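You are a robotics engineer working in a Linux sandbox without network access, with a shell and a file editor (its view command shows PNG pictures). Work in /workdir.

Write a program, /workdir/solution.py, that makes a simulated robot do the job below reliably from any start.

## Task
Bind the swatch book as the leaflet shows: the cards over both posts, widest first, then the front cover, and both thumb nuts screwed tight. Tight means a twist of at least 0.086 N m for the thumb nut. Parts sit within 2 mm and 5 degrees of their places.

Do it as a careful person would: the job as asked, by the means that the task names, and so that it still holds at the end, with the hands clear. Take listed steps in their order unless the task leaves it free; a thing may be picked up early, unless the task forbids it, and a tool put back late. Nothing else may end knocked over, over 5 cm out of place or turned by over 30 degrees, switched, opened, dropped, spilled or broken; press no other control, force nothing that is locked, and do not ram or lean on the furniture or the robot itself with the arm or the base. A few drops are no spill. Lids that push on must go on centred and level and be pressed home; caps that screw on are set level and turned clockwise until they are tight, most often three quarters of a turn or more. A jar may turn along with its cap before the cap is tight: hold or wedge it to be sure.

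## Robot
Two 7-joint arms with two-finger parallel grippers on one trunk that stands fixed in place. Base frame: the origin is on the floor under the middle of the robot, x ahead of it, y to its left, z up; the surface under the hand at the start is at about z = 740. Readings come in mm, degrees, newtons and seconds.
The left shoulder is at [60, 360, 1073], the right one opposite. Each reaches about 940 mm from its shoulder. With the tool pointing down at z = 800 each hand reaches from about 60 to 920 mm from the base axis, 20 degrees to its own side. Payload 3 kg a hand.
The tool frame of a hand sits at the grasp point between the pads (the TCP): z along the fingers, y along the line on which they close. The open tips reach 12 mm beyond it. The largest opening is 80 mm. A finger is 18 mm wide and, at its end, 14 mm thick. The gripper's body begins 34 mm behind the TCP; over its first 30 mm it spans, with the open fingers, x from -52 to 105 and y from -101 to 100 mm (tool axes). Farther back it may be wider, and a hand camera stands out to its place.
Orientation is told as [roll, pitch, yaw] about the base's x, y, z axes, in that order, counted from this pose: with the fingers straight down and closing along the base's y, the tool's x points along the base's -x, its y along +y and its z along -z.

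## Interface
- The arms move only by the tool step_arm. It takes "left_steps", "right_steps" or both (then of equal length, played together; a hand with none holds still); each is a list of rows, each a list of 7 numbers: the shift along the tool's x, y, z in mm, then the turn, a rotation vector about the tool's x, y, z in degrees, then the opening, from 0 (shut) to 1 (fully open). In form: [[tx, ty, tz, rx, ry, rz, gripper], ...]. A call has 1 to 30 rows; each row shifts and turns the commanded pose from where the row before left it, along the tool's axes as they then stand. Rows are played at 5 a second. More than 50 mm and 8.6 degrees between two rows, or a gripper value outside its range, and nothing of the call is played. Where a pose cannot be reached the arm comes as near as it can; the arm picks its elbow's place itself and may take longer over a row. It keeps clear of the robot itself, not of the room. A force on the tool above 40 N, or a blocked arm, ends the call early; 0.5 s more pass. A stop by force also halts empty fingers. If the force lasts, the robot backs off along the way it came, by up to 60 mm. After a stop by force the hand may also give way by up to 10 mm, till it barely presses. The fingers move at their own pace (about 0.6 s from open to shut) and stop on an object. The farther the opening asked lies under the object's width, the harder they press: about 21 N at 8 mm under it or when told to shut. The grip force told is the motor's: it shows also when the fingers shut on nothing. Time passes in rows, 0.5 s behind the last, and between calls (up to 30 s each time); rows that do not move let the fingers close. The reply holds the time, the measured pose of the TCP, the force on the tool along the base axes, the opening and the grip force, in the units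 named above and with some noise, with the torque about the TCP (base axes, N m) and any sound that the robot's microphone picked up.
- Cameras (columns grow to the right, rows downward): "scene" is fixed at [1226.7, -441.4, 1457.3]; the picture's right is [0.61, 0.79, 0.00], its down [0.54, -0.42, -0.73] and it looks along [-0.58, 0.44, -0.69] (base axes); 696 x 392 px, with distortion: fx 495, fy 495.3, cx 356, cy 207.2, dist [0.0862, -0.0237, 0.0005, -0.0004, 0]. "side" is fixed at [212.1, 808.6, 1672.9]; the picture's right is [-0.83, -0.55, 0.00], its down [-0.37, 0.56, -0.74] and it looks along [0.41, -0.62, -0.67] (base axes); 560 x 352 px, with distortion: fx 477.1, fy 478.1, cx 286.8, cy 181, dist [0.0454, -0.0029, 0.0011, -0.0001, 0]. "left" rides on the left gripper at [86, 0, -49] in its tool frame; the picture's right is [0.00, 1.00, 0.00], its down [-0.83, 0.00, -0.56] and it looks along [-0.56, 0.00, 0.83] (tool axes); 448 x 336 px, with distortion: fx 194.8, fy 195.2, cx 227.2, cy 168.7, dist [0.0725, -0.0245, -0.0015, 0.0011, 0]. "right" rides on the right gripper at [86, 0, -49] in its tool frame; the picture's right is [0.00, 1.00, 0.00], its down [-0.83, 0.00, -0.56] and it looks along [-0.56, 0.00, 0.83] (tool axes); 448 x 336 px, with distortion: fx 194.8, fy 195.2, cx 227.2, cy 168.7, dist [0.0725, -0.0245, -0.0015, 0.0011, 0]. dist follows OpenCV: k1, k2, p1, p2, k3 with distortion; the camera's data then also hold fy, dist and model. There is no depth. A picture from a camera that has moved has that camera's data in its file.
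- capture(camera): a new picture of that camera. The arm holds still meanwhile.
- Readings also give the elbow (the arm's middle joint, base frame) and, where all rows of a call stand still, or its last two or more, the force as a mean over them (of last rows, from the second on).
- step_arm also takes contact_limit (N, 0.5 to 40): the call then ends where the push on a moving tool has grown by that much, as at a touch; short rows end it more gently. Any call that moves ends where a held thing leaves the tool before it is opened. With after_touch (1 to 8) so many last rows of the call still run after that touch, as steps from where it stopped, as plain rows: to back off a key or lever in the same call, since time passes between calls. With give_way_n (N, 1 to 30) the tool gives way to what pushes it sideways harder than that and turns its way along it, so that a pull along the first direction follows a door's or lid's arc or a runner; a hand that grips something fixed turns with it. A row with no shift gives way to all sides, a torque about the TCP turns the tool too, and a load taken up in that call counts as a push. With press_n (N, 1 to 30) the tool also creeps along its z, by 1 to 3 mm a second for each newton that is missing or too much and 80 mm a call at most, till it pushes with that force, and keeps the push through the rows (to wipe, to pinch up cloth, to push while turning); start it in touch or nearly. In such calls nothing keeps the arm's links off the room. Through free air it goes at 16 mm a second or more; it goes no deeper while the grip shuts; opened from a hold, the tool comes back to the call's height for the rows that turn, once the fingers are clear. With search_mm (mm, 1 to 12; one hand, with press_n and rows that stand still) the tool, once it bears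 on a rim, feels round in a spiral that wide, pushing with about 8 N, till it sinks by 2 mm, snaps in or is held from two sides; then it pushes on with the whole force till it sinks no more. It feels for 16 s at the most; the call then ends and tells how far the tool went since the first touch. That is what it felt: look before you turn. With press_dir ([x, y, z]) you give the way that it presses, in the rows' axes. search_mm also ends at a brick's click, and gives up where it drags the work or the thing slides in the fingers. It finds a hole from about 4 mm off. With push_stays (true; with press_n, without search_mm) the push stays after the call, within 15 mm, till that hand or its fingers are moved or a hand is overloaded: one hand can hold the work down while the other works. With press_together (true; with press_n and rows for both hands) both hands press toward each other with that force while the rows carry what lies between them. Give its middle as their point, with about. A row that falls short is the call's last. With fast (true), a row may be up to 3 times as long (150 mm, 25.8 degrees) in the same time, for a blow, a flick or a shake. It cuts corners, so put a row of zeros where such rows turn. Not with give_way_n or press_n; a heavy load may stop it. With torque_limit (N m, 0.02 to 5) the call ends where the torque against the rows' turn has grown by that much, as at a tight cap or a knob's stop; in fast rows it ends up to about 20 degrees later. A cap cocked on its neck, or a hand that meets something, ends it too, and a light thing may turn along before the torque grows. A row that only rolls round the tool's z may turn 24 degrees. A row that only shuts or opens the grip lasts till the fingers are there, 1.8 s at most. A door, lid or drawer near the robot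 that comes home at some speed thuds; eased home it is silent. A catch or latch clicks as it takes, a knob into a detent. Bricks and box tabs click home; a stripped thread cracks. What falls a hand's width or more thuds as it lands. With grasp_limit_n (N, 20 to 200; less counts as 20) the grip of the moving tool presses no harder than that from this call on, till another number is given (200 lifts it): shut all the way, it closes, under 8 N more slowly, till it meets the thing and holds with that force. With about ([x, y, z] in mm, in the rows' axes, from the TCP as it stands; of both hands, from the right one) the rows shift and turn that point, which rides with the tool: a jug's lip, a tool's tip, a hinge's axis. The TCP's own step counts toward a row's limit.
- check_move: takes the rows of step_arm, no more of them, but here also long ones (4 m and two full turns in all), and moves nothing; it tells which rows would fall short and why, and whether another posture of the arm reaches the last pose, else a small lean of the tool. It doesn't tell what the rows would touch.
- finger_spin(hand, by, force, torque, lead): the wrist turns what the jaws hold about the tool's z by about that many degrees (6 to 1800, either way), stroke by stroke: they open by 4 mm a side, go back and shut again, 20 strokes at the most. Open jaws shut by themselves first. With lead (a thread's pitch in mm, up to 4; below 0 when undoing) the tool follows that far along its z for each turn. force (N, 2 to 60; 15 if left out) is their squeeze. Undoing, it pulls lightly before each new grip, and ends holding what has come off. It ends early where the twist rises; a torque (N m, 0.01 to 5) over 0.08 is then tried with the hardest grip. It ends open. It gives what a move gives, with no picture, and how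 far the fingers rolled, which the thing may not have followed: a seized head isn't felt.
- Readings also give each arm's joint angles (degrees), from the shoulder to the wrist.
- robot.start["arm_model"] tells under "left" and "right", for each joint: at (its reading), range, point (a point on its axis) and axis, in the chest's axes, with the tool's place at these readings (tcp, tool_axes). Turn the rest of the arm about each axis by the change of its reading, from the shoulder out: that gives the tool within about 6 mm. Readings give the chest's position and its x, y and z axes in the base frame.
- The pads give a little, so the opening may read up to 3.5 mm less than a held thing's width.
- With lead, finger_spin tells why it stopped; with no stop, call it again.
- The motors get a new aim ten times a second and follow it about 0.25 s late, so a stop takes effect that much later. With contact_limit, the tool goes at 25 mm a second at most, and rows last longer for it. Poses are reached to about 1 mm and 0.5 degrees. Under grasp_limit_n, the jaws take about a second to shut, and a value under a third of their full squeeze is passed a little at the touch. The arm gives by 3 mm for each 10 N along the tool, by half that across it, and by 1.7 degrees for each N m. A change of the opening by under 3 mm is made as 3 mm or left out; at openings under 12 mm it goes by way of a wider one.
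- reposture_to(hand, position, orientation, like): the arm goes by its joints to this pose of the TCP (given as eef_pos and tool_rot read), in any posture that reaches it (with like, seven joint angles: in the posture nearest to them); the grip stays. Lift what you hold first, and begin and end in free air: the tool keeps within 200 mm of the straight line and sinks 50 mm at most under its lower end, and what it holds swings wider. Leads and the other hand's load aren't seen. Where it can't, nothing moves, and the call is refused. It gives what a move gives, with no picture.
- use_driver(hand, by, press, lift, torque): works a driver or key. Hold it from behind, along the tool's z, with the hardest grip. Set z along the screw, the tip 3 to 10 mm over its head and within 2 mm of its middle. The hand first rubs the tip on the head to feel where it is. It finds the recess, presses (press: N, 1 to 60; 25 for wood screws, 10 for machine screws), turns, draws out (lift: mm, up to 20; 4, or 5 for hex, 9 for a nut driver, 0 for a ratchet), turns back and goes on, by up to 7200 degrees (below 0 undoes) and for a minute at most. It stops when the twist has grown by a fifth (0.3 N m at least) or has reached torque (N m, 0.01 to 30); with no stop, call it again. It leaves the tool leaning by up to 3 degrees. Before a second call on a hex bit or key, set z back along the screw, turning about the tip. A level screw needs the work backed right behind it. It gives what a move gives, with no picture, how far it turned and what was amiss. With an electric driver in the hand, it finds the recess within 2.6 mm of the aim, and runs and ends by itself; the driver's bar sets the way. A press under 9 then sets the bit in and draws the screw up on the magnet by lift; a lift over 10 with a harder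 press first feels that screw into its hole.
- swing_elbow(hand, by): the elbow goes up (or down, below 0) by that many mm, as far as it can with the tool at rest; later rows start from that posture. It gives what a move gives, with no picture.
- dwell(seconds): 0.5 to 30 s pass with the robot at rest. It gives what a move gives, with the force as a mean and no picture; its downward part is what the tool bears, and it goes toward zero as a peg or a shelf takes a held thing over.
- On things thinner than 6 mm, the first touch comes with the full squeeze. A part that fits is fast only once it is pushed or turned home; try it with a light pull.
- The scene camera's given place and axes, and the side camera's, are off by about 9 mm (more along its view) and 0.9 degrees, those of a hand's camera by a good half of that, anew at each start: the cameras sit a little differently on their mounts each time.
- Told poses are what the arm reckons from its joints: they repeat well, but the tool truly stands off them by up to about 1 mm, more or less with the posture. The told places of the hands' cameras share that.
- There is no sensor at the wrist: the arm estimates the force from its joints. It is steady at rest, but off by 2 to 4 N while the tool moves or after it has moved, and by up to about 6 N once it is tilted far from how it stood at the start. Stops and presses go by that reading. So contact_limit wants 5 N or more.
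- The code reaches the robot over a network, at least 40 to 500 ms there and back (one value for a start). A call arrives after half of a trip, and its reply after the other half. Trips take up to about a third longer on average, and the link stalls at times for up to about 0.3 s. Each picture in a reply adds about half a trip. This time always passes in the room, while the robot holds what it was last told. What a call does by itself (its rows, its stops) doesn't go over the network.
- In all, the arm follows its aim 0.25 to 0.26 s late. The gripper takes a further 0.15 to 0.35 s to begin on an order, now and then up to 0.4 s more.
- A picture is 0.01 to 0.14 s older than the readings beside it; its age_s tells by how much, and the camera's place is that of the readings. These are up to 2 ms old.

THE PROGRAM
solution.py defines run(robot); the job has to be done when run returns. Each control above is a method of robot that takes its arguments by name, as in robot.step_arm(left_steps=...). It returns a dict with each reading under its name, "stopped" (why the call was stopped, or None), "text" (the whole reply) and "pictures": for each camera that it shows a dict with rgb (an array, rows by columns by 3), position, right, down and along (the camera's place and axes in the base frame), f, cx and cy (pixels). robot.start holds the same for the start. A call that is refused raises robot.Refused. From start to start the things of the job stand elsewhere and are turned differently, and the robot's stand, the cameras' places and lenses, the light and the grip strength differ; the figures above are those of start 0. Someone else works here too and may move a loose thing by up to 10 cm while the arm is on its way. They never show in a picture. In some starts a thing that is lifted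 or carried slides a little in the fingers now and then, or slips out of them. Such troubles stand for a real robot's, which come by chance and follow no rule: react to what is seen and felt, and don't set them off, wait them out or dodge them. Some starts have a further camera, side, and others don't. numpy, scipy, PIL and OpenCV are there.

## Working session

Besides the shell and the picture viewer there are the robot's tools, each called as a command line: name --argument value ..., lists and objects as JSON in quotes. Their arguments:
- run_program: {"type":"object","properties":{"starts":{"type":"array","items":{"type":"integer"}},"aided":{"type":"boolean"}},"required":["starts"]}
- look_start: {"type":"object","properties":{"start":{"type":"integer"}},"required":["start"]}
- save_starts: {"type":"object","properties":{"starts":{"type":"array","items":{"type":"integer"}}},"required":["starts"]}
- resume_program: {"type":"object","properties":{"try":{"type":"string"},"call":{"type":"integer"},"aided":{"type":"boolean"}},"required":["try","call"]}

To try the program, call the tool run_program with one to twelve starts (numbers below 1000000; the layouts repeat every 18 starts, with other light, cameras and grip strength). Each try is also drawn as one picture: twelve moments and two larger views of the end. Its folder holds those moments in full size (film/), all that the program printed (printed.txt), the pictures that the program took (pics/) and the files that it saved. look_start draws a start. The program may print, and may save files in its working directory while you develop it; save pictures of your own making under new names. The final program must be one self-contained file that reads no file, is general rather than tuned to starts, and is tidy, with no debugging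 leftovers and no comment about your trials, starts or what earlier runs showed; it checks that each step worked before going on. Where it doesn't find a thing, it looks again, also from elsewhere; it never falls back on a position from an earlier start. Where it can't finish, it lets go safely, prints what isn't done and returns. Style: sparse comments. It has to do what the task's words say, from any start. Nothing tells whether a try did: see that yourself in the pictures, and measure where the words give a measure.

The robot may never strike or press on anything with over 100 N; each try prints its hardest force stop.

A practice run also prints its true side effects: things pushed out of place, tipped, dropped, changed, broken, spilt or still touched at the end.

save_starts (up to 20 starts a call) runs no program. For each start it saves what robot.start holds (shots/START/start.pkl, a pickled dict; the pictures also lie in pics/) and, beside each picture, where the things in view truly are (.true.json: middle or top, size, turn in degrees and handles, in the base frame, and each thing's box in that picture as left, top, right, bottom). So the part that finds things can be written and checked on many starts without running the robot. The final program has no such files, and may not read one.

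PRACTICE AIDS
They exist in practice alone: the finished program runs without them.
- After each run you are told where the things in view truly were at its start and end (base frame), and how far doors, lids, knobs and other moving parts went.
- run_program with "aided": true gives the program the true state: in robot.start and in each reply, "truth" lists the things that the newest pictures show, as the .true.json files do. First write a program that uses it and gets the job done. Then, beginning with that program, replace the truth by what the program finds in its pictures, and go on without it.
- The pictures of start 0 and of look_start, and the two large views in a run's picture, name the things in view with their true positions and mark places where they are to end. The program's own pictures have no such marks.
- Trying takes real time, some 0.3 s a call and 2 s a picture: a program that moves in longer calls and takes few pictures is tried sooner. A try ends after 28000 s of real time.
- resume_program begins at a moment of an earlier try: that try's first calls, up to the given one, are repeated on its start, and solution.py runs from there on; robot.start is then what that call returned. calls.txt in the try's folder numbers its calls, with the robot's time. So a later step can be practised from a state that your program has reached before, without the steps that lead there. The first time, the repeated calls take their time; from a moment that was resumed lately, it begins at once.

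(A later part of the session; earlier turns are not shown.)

```bash
cd /workdir && cat dev/p_job.py | head -520
```

```text
# ---------------------------------------------------------------- grips

PALM = np.array([(x, y, -34) for x in np.linspace(-45, 100, 8) for y in np.linspace(-95, 95, 11)])
GRID = np.array([(u, v, 0) for u in np.linspace(-1, 1, 30) for v in np.linspace(-1, 1, 21)])
TURNING_LEAN, STEEP = -16.0, 50.0


def tip_depth(lean):
    return 12.2 * np.cos(np.radians(lean)) + 8.6 * abs(np.sin(np.radians(lean)))


@functools.lru_cache
def fingertips(inner, outer):
    """Points on the ends of both fingers, between two widths."""
    return np.array([[(x, side * y / 2, 12.2) for x in (-8.6, 0, 8.6) for y in np.linspace(inner, outer, 6)]
                     for side in (-1, 1)])


def card_hold(flip, lean, along, roll, bite):
    """The tool in a card's frame, for a grip across its long edges."""
    return turn(x=roll) @ turn(z=flip) @ hover((along, 0, tip_depth(lean) - bite), 0, lean)


def nut_hold(yaw, lean=TURNING_LEAN):
    """The tool relative to the top of a nut."""
    return hover((0, 0, tip_depth(lean) - 10 - 3 * np.cos(np.radians(lean))), yaw, lean) @ shift(z=-3)


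def around(arm, top, angle):
    """The tool at a nut, turned by the angle from the way that the arm points."""
    return shift(*top) @ nut_hold(arm.bearing(top) + angle)


def headroom(tool, ground):
    """How far a hand that is open round a nut must rise from that pose to be clear."""
    tips, palm = apply(tool, fingertips(NUT_WIDTH, NUT_WIDTH + 40)).reshape(-1, 3), apply(tool, PALM)
    return max(0.0, (ground(tips, 1.5) + 0.5 - tips[:, 2]).max(), (ground(palm, 8) + 2 - palm[:, 2]).max())


def righting(nut, tool):
    """The cost and the lean at which a nut, gripped with the tool so turned, comes nearest to upright."""
    axis = nut.axis @ tool[:3, :3]
    return min((0.4 * np.degrees(np.arccos(np.clip(hover(UP, 0, lean)[2, :3] @ axis, -1, 1))) + 0.2 * abs(lean), lean)
               for lean in range(-16, 49, 8))


def resting(pose, width, ground):
    """How a card would lie on the ground under that pose."""
    points = GRID * [LENGTH / 2, width / 2, 0]
    plane = np.c_[points[:, :2], np.ones(len(points))]
    along, across, height = linprog(UP, -plane, -ground(apply(pose, points), 0), bounds=(None, None)).x
    roll, pitch = np.degrees(np.arcsin(np.clip([across, -along], -0.9, 0.9)))
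    return shift(*pose[:2, 3], height + THICKNESS) @ turn(z=heading(pose)) @ turn(y=pitch) @ turn(x=roll)


def slide(card, edge, way, ground, posts):
    """The poses that a card passes when pushed at that edge, till it butts on something or a post may catch it."""
    front = GRID[GRID @ edge == -1] * [LENGTH / 2, card.width / 2, 0] - THICKNESS * UP
    nearby = (resting(card.pose @ shift(x, y), card.width, ground) for x in (0, -3, 3) for y in (0, -1.5, 1.5, -3, 3))
    poses = [min(nearby, key=lambda pose: abs(apply(pose - card.pose, rim(card.width))).max())]
    while len(poses) < 28:
        ahead = apply(poses[-1], front) + 4 * way
        to_post = min(norm((hole - post)[:2]) for hole in holes(poses[-1], card.width) for post in posts)
        if (edge[0] and to_post < 10) or (ground(ahead, 0) > ahead[:, 2] + 2).any():
            break
        poses.append(resting(shift(*4 * way) @ poses[-1], card.width, ground))
    return poses


def ease_of_grip(pose, width, ground):
    """How deep upright fingers get at the card's edges, less something for its tilt."""
    depths = []
    for along in (-30, 0, 30):
        there = pose @ shift(along)
        tips = apply(hover(there[:3, 3], heading(pose)), fingertips(width, width + 42)).reshape(-1, 3)
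        depths.append(there[2, 3] - width / 2 * abs(pose[2, 1]) - ground(tips, 2).max())
    return min(max(depths), 6) - 0.1 * tilt(pose)


def cheapest(options, further_cost):
    """Of (cost, option) pairs, the one whose cost is least with the further cost added."""
    best = (np.inf, None)
    for cost, option in sorted(options, key=lambda entry: entry[0]):
        if cost >= best[0]:
            break
        cost += further_cost(option)
        if cost < best[0]:
            best = (cost, option)
    return best


# ---------------------------------------------------------------- the job

VANTAGES = (((676, 190, 250), 0), ((600, 70, 200), 15), ((700, 300, 190), 15), ((560, 250, 300), 5))


class Binder:
    def __init__(self, robot):
        self.robot, self.arms = robot, [Arm(robot, side) for side in ("left", "right")]
        self.vantages = itertools.cycle(VANTAGES)
        self.mat = TABLE + MAT[2]
        self.book = None
        self.cards, self.nuts, self.risers = [], [], []
        self.stack, self.fastened, self.snags = [], [], []

    def bring(self, arm, pose, opening=80):
        for each in self.arms:
            if each is not arm or arm.elbow_swing() > 100:
                each.park()
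        pose = arm.within_reach(pose, 6)
        arm.go(*arm.route(pose, self.mat + 60), opening=opening)
        if norm((arm.pose - pose)[:3, 3]) > 2 or norm(turn_of(inverse(pose) @ arm.pose)) > 0.8:
            arm.aim = arm.pose
            arm.go(pose)

    def look_from(self, arm, pose, opening=80):
        self.bring(arm, pose, opening)
        return arm.look()

    def look_down(self, arm, point, height):
        yaw = arm.bearing(point)
        return self.look_from(arm, hover((*point[:2], self.mat + height), yaw, 12))

    def ground(self, without):
        """A function that gives the height of whatever lies under points; what is as long as wide is round."""
        boxes = [(self.book @ shift(*MAT_MIDDLE, -BACK_THICKNESS), MAT[:2]), (self.book, CRADLE)]
        boxes += [(shift(*post), (6, 6)) for post in holes(self.book, BACK_WIDTH, POST_HEIGHT)]
        boxes += [(shift(z=-THICKNESS) @ riser, RISER[:2]) for riser in self.risers]
        boxes += [(shift(*snag), (8, 8)) for snag in self.snags]
        boxes += [(part.pose, (part.length, part.width))
                  for part in self.cards + self.nuts + self.stack + self.fastened
                  if part is not without and part.trust > 0.75]
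        frames = np.array([inverse(pose)[:2] for pose, _ in boxes])
        tops, halves = np.array([pose[2, 3] for pose, _ in boxes]), np.array([size for _, size in boxes]) / 2

        def height(points, margin):
            local = abs(np.einsum("bij,pj->pbi", frames[..., :3], points) + frames[..., 3]) / (halves + margin)
            inside = np.where(halves[:, 0] == halves[:, 1], (local ** 2).sum(2), local.max(2)) < 1
            return np.where(inside, tops, self.mat - MAT[2]).max(1)
        return height

    def let_go(self):
        """Sets down whatever is held and lifts the hands."""
        for arm in self.arms:
            part = arm.load
            if part:
                if arm.holds(part):
                    drop = (arm.pose @ inverse(arm.hold))[2, 3] - self.mat
                    arm.move(shift(z=-drop) @ arm.aim, step=2, contact_limit=6)
                arm.release()
            if arm.pose[2, 3] < self.mat + 70:
                arm.move(shift(z=self.mat + 80 - arm.pose[2, 3]) @ arm.aim, step=12)
            if part:
                part.pose = shift(*part.pose[:2, 3], self.mat + NUT_HEIGHT) @ turn(z=heading(part.pose))
                part.lost = True

    # ------------------------------------------------------------ finding things

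    def overview(self):
        (x, y, height), lean = next(self.vantages)
        return [self.look_from(arm, hover((x, y * arm.sign, TABLE + height), 0, lean)) for arm in self.arms]

    def find_book(self):
        views = self.overview()
        found = [spot_back_cover(view, self.mat + BACK_THICKNESS) for view in views]
        found = [pose for pose in found if pose is not None]
        if not found:
            raise Trouble("the back cover was not found")
        for arm in reversed(self.arms):
            self.measure_book(arm, found[0][:3, 3])
        self.mat = self.book[2, 3] - BACK_THICKNESS
        self.take_stock(views)
        self.risers = [card.pose for card in self.cards if card.trust > 0.75]

    def measure_book(self, arm, middle):
        """Looks at the back cover from several sides, which also tells how the hand's camera sits and sees colour."""
        sightings, book = [], None
        for y, height, yaw, lean in ((0, 75, -70, -5), (0, 100, 0, 0), (20, 75, 80, 25), (20, 52, 95, 25)):
            view = self.look_from(arm, hover(middle + [0, y * arm.sign, height], yaw * arm.sign, lean))
            pose = spot_back_cover(view, middle[2])
            if pose is not None:
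                book = pose if book is None or pose[:3, 0] @ book[:3, 0] > 0 else pose @ turn(z=180)
                sightings.append(back_cover_edges(view, book))
        book, share = calibrate(arm, sightings, book) if len(sightings) >= 3 else (None, 0)
        log('calibrated', arm.side, len(sightings), round(share, 2), book is not None and fmt(book), (inverse(arm.told_mount) @ arm.mount)[:3, 3])  #DEV
        if share < 0.8:
            arm.mount = arm.told_mount
            raise Trouble("the back cover could not be measured")
        view = sightings[-1][0]
        mat = np.median(view.colours_at(apply(book, rim(BACK_WIDTH, 30))), 0)
        arm.balance = arm.balance * mat.mean() / mat
        self.book = arm.book = with_holes_ahead(view, book, BACK_WIDTH, POST_HEIGHT * 0.7)
        self.stack = [Part(self.book, LENGTH, BACK_WIDTH, face_colour(view, book, BACK_WIDTH))]

    def take_stock(self, views):
        cards, nuts = [], []
        for view in views:
            centre = np.r_[view.tool[:2, 3], self.mat]
            cards += spot_cards(view, centre + UP * (RISER[2] + THICKNESS), 340)
            nuts += self.loose_nuts(view, centre + UP * NUT_HEIGHT, 340)
        self.note(self.cards, [card for card in cards if apart(card.pose, self.book) > 25], 22)
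        self.note(self.nuts, nuts, 14)
        log('stock', [(fmt(c.pose), round(c.width), round(float(c.trust), 2)) for c in self.cards + self.nuts])  #DEV

    def note(self, known, seen, spacing):
        for part in sorted(seen, key=lambda part: -part.trust):
            if near_mat(self.book, part.pose) and all(apart(part.pose, other.pose) > spacing for other in known):
                known.append(part)

    def loose_nuts(self, view, centre, half, least=0.45):
        eye = view.camera[:3, 3]
        return [nut for nut in spot_nuts(view, centre, half, least)
                if all(norm(np.cross(unit(nut.top - eye), other.top - eye)) > 10 for other in self.fastened)]

    def side_views(self, arm, top):
        above = np.r_[top[:2], max(top[2] + 26, self.mat + 56)]
        return [self.look_from(arm, around(arm, above, angle), 60) for angle in (-42, 42)]

    def follow_book(self, arm):
        """Looks at the top of the stack; if it has moved with the mat, takes all places anew and says so."""
        before = self.over_posts(arm, self.stack[-1].width, (len(self.stack) - 1) * THICKNESS)
        top = Part(before, LENGTH, self.stack[-1].width, self.stack[-1].colour, measured=True)
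        view = self.look_down(arm, before[:3, 3], 130)
        if not refind(view, top):
            raise Trouble("the book was lost from sight")
        level = shift(*top.pose[:2, 3], before[2, 3]) @ turn(z=heading(top.pose))
        now = fit_card(view, level, top.width, (10, 10, 0.02, 0.02, 0.02, 10, 0.02))[0]
        turned = (heading(now) - heading(before) + 90) % 180 - 90
        log('book', apart(now, before), turned)  #DEV
        if apart(now, before) + abs(turned) < 3:
            return False
        moved = shift(*now[:2, 3]) @ turn(z=turned) @ shift(*-before[:2, 3])
        self.book = moved @ self.book
        for each in self.arms:
            each.book = moved @ each.book
        for part in self.cards + self.nuts + self.stack + self.fastened:
            part.pose = moved @ part.pose
        self.risers = [moved @ riser for riser in self.risers]
        return True

    # ------------------------------------------------------------ cards

    def over_posts(self, arm, width, height, tip=0.0, pitch=0.0):
        return (arm.book @ shift(0, BACK_WIDTH / 2 - HOLE_INSET, height) @ turn(tip, pitch)
                @ shift(y=HOLE_INSET - width / 2))

    def threaded(self, arm, card, height):
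        """Whether both holes are round their posts, and no higher than that."""
        off = holes(card.pose, card.width) - holes(arm.book, BACK_WIDTH, height)
        log('threaded?', off.round(1).tolist())  #DEV
        return np.linalg.norm(off[:, :2], axis=1).max() < 3 and off[:, 2].max() < 0

    def seated(self, arm, card):
        return self.threaded(arm, card, len(self.stack) * THICKNESS + 2.2)

    def free_risers(self, card):
        """Poses for the card on the risers that are free, with costs; those near the book come first."""
        return [(40 + 0.1 * apart(riser, self.book) + abs(tip), riser @ turn(z=flip) @ turn(x=tip))
                for riser in self.risers for flip in (0, 180) for tip in (0, -5, 5)
                if all(apart(riser, other.pose) > 60 for other in self.cards if other.trust > 0.75 and not (
                    other is card and any(arm.load is card for arm in self.arms)))]

    def destinations(self, arm, card):
        return [(0.8 * abs(tip) + 2 * abs(pitch), self.over_posts(arm, card.width, POST_HEIGHT - 4.5, tip, pitch))
                for tip in (0, 2, 3.5, 5) for pitch in (0, -2, 2)] + self.free_risers(card)

    def shortfall(self, card, tool):
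        """How far above that tool pose the fingers meet the stack."""
        tips = apply(tool, fingertips(card.width, card.width + 12))[..., 2].min()
        return max(0.0, self.stack[-1].pose[2, 3] + 0.5 - tips) if apart(tool, self.book) < 70 else 0.0

    def best_goal(self, arm, card, hold, goals):
        return cheapest(goals, lambda goal: arm.strain(goal @ hold) + 100 * (self.shortfall(card, goal @ hold) > 4.8))

    def plan_card(self, card, present, inertia):
        """The arm, tool pose and opening to grip the card with so that it can be brought on, and the grip's depth.

        Grips that the present arm is not yet over cost the inertia more.
        """
        ground = self.ground(card)
        goals = {arm: self.destinations(arm, card) for arm in self.arms}
        bite = min(9.5, POST_HEIGHT - len(self.stack) * THICKNESS)
        pads = fingertips(card.width, card.width)
        ends = {play: fingertips(card.width + 3, card.width + play + 28).reshape(-1, 3) for play in (14, 7)}

        def lowered(option):
            _, play, *hold = option
            pose = card.pose @ card_hold(*hold, bite)
            tips = apply(pose, ends[play])
            pose = shift(z=max(0.0, (ground(tips, 1) + 0.6 - tips[:, 2]).max())) @ pose
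            return pose, -apply(inverse(card.pose) @ pose, pads)[..., 2].min(1)

        def further_cost(option):
            arm, lean = option[0], option[3]
            pose, bites = lowered(option)
            palm, shallow = apply(pose, PALM), max(0.0, 6 - bites.min())
            cost = (arm.strain(pose) + 4 * max(0.0, (ground(palm, 8) + 2 - palm[:, 2]).max())
                    + 0.3 * (bite - bites.min()) + shallow * (shallow + 0.25 * abs(lean))
                    + 5 * max(0.0, bites.max() - 15) + 200 * (bites.min() < 1.2))
            if cost > IMPOSSIBLE:
                return cost + IMPOSSIBLE
            return cost + self.best_goal(arm, card, inverse(card.pose) @ pose, goals[arm])[0]

        def detour(arm, *hold):
            return 0 if arm is present and arm.is_over(card.pose @ card_hold(*hold, bite)) else inertia
        slope = np.degrees(np.arcsin(card.pose[2, 1]))
        rolls = (0, 2.5, -2.5, 4.5, -4.5) if abs(slope) < 3.5 else (0, 5, -5, -slope, -0.7 * slope, -0.4 * slope)
        options = [(0.1 * abs(lean - 24) + 0.05 * abs(along - 20) + 0.7 * abs(roll) + 0.5 * (14 - play)
                    + detour(arm, flip, lean, along, roll), (arm, play, flip, lean, along, roll))
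                   for arm, play, flip, lean, along, roll in itertools.product(
                       self.arms, ends, (0, 180), (-10, 0, 8, 16, 24, 30, 35), (-30, -10, 5, 20, 30, 38), rolls)]
        t0 = time.time()  #DEV
        cost, option = cheapest(options, further_cost)
        log('plan', round(cost, 1), option[0].side, option[1:], lowered(option)[1], round(time.time() - t0, 1))  #DEV
        if cost > IMPOSSIBLE:
            return None
        pose, bites = lowered(option)
        return option[0], shift(z=-1.2 * (bites.min() < 5)) @ pose, card.width + option[1], bites.min()

    def pushes(self, card):
        """Yields ways to push the card: cost, arm, which edge, first and last tool pose, and the card's last pose.

        The more it has been pushed already, the more are longer pushes and other edges preferred.
        """
        ground, half = self.ground(card), np.array([LENGTH / 2, card.width / 2, 0])
        for side, edge in enumerate(RING[::6].round()):
            if card.pose[2, :3] @ edge > np.sin(np.radians(STEEP)):  # it would fall on its face
                continue
            way = -unit(card.pose[:3, :3] @ edge * [1, 1, 0])
            poses = slide(card, edge, way, ground, holes(self.book, BACK_WIDTH))
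            ease = ndimage.minimum_filter1d([ease_of_grip(pose, card.width, ground) for pose in poses], 3)
            off_middle = abs(apply(inverse(self.book), [pose[:3, 3] for pose in poses])[:, :2] - MAT_MIDDLE)
            rearing = np.maximum.accumulate([max(35.0, tilt(pose)) for pose in poses])
            effort = (max(-0.1, 0.14 - 0.08 * len(card.pushed)) * np.arange(len(poses)) + card.pushed.count(side)
                      + 0.2 * np.maximum(0, off_middle - np.divide(MAT[:2], 2) + 20).sum(1)
                      + 0.3 * (rearing - rearing[0]))
            for offset, quarter, lean in itertools.product((-10, 0, 10), range(4), (-16, -8, 0, 12, 24, 32)):
                touched = np.array([apply(pose, edge * half + offset * np.cross(UP, edge)) for pose in poses])
                tool = hover((0, 0, 0), heading(card.pose) + 90 * quarter, lean)
                tips = apply(tool, fingertips(0, 28)).reshape(-1, 3)
                lead = tips @ (way - 0.5 * UP)
                nose = tips[lead > lead.max() - 0.3].mean(0)
                hand = np.vstack([tips, apply(tool, PALM)]) - nose
                path = np.vstack([touched[0] - 8 * way, touched[1:]]) * [1, 1, 0]
                level = 0.9 + np.maximum.accumulate([(ground(hand + point, 1.5) - hand[:, 2]).max() for point in path])
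                costs = effort - ease + 20 * (np.minimum.accumulate(touched[:, 2]) < level + 1.2)
                costs[0] = IMPOSSIBLE
                best = costs.argmin()
                first, last = (shift(*point + level[best] * UP - nose) @ tool for point in path[[0, best]])
                cost = costs[best] + 0.05 * abs(offset) + 0.02 * abs(lean)
                for arm in self.arms:
                    yield cost + 0.3 * (arm.strain(first) + arm.strain(last)), arm, side, first, last, poses[best]

    def hides_book(self, card):
        edge = apply(inverse(self.book) @ card.pose, rim(card.width))[:, :2]
        return (2 * abs(edge) < [LENGTH, BACK_WIDTH]).all(1).any()

    def push_free(self, card):
        """Pushes a card that cannot be gripped to where it can, unless the push before has moved the mat."""
        t0 = time.time()  #DEV
        _, arm, side, first, last, pose = min(self.pushes(card), key=lambda push: push[0])
        log('drag', side, fmt(card.pose), '->', fmt(pose), round(_, 1), arm.side, fmt(first @ DOWNWARD), round(time.time() - t0, 1))  #DEV
        card.lost, card.misses = True, 0
        if card.pushed and not self.hides_book(card) and self.follow_book(arm):
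            return
        card.pushed.append(side)
        self.bring(arm, shift(z=30) @ first, 0)
        arm.move(first, step=3, contact_limit=8)
        for lift in (0, 0.6, 1.2):
            if not arm.move(shift(z=lift) @ arm.aim, shift(z=lift) @ last, step=3, contact_limit=10):
                break
        arm.go(shift(*5 * unit((first - last)[:3, 3]) + UP) @ arm.aim)
        arm.rise(45)
        card.pose = pose

    def search(self, card):
        """Looks for the card from high over its last place, then from elsewhere."""
        def seen_from_above():
            arm = min(self.arms, key=lambda arm: norm(card.pose[:3, 3] - arm.shoulder))
            return refind(self.look_down(arm, card.pose[:3, 3], 150), card)
        card.lost = False
        if seen_from_above():
            return
        if any(refind(view, card) for _ in range(2) for view in self.overview()):
            seen_from_above()
        else:
            self.doubt(card)

    def doubt(self, card):
        """A card that was seen from near by is sought again from the middle of the mat; others are forgotten."""
        if card.measured and card.trust > 0.8:
            card.pose, card.lost, card.trust = self.book, True, card.trust - 0.2
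        else:
            self.cards.remove(card)

    def reach_card(self, width):
        """Brings a hand over the card of that width; returns the card and the plan for gripping it."""
        arm, seen = None, None
        for tries in range(12):
            likely = [card for card in self.cards if abs(card.width - width) < (1 if card.measured else 9)]
            card = min(likely, key=lambda card: abs(card.width - width) - 25 * card.trust, default=None)
            if card is None:
                for other in self.cards:
                    other.measured = False
                self.take_stock(self.overview())
                continue
            if card.lost:
                self.search(card)
                continue
            if tilt(card.pose) > STEEP:
                self.push_free(card)
                continue
            plan = self.plan_card(card, arm, 3 * tries)
            if plan is None:
                self.doubt(card)
                continue
            chosen, pose = plan[:2]
            if card is seen and chosen is arm and arm.is_over(pose):
                return card, plan
            arm = chosen
            share = refind(self.look_from(arm, shift(z=50 + 3 * tries) @ pose), card)
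            card.lost, seen = not share, card if share > 0.85 - 0.05 * tries else None
            if not card.lost:
                card.measured, card.trust = True, 1.1
        raise Trouble("it was not found within reach")

    def held_card(self, arm):
        """Measures how the card lies in the fingers; returns the view."""
        card, view = arm.load, arm.look()
        card.pose, share = fit_held_card(view, arm.hold, card.width)
        log('held', round(share, 2), fmt(card.pose), 'slid', fmt(arm.hold @ inverse(arm.pose) @ card.pose))  #DEV
        if not arm.holds(card) or share < 0.6:
            raise Trouble("the card slipped")
        arm.hold = inverse(card.pose) @ arm.pose
        return view

    def card_route(self, arm, goal):
        """A way for the tool that keeps the held card above the posts."""
        lowest = apply(arm.pose @ inverse(arm.hold), rim(arm.load.width))[:, 2].min()
        return arm.route(goal, arm.aim[2, 3] + max(0.0, self.mat + 44 - lowest))

    def carry_card(self, arm, goal):
        """Near the posts it goes slowly and stops at a touch, since a card that droops would push the book along."""
        path = self.card_route(arm, goal)
        far = list(itertools.takewhile(lambda pose: apart(pose, goal) > 110, path))
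        arm.go(*far, rest=0)
        arm.move(*path[len(far):], contact_limit=6)

    def thread_card(self, arm):
        """Lowers the held card over both posts; tells whether that worked."""
        card, offsets = arm.load, [(0, 0), (0, 0), (1.4, 0), (-1.4, 0), (0, 1.4), (0, -1.4)]
        for _ in range(10):
            cost, goal = self.best_goal(arm, card, arm.hold, self.destinations(arm, card))
            if cost > IMPOSSIBLE or apart(goal, arm.book) > 40 or not offsets:
                return False
            goal = shift(*offsets[0]) @ goal @ arm.hold
            if apart(goal, arm.pose) > 15 or tilt(card.pose) > 9:
                self.carry_card(arm, shift(z=22) @ goal)
            else:
                offsets.pop(0)
                arm.settle(shift(z=11) @ goal)
                arm.move(shift(z=self.shortfall(card, goal) - 11) @ arm.aim, step=2, contact_limit=6)
                view = self.held_card(arm)
                if self.threaded(arm, card, POST_HEIGHT + 1.5):
                    if posts_show(view, arm.book):
                        return True
                    arm.rise(22)
                    return False
                arm.go(shift(z=22) @ goal, step=6)
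            self.held_card(arm)
        return False

    def set_aside(self, arm):
        cost, goal = self.best_goal(arm, arm.load, arm.hold, self.free_risers(arm.load))
        if cost > IMPOSSIBLE:
            raise Trouble("there is no place for the card")
        goal = goal @ arm.hold
        arm.go(*self.card_route(arm, shift(z=25) @ goal))
        arm.move(shift(z=0.5) @ goal, step=3, contact_limit=6)
        arm.release()
        arm.rise(40)

    def bind_card(self, width):
        for _ in range(4):
            card, (arm, pose, opening, bite) = self.reach_card(width)
            if not self.seated(arm, card):
                if bite < 1.2 + 4 * abs(card.pose[2, 1]) or card.misses > 1:
                    self.push_free(card)
                    continue
                self.pick(arm, card, pose, opening)
                arm.rise(max(self.mat + 47 - card.pose[2, 3], 14) + LENGTH / 2 * abs(card.pose[2, 0]))
                self.held_card(arm)
                if not self.thread_card(arm):
                    at_book = apart(card.pose, self.book) < 40
                    self.set_aside(arm)
                    if at_book:
                        self.follow_book(arm)
                    continue
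                arm.release()
                arm.rise(35)
                card.pose = self.over_posts(arm, width, len(self.stack) * THICKNESS)
                if not (refind(arm.look(), card) and self.seated(arm, card)):
                    continue
            card.pose = self.over_posts(arm, width, len(self.stack) * THICKNESS)
            self.cards.remove(card)
            self.stack.append(card)
            return
        raise Trouble("it did not go over the posts")

    def pick(self, arm, part, pose, opening):
        self.bring(arm, shift(z=45) @ pose, opening)
        arm.settle(shift(z=18) @ pose)
        arm.move(shift(z=-18) @ arm.aim, step=3, contact_limit=9)
        part.misses += 1
        if arm.pose[2, 3] > pose[2, 3] + 3:
            self.snags += list(apply(arm.pose, fingertips(opening + 18, opening + 18).mean(1)))
            raise Trouble("something is in the way of the fingers")
        arm.grasp(part)
```

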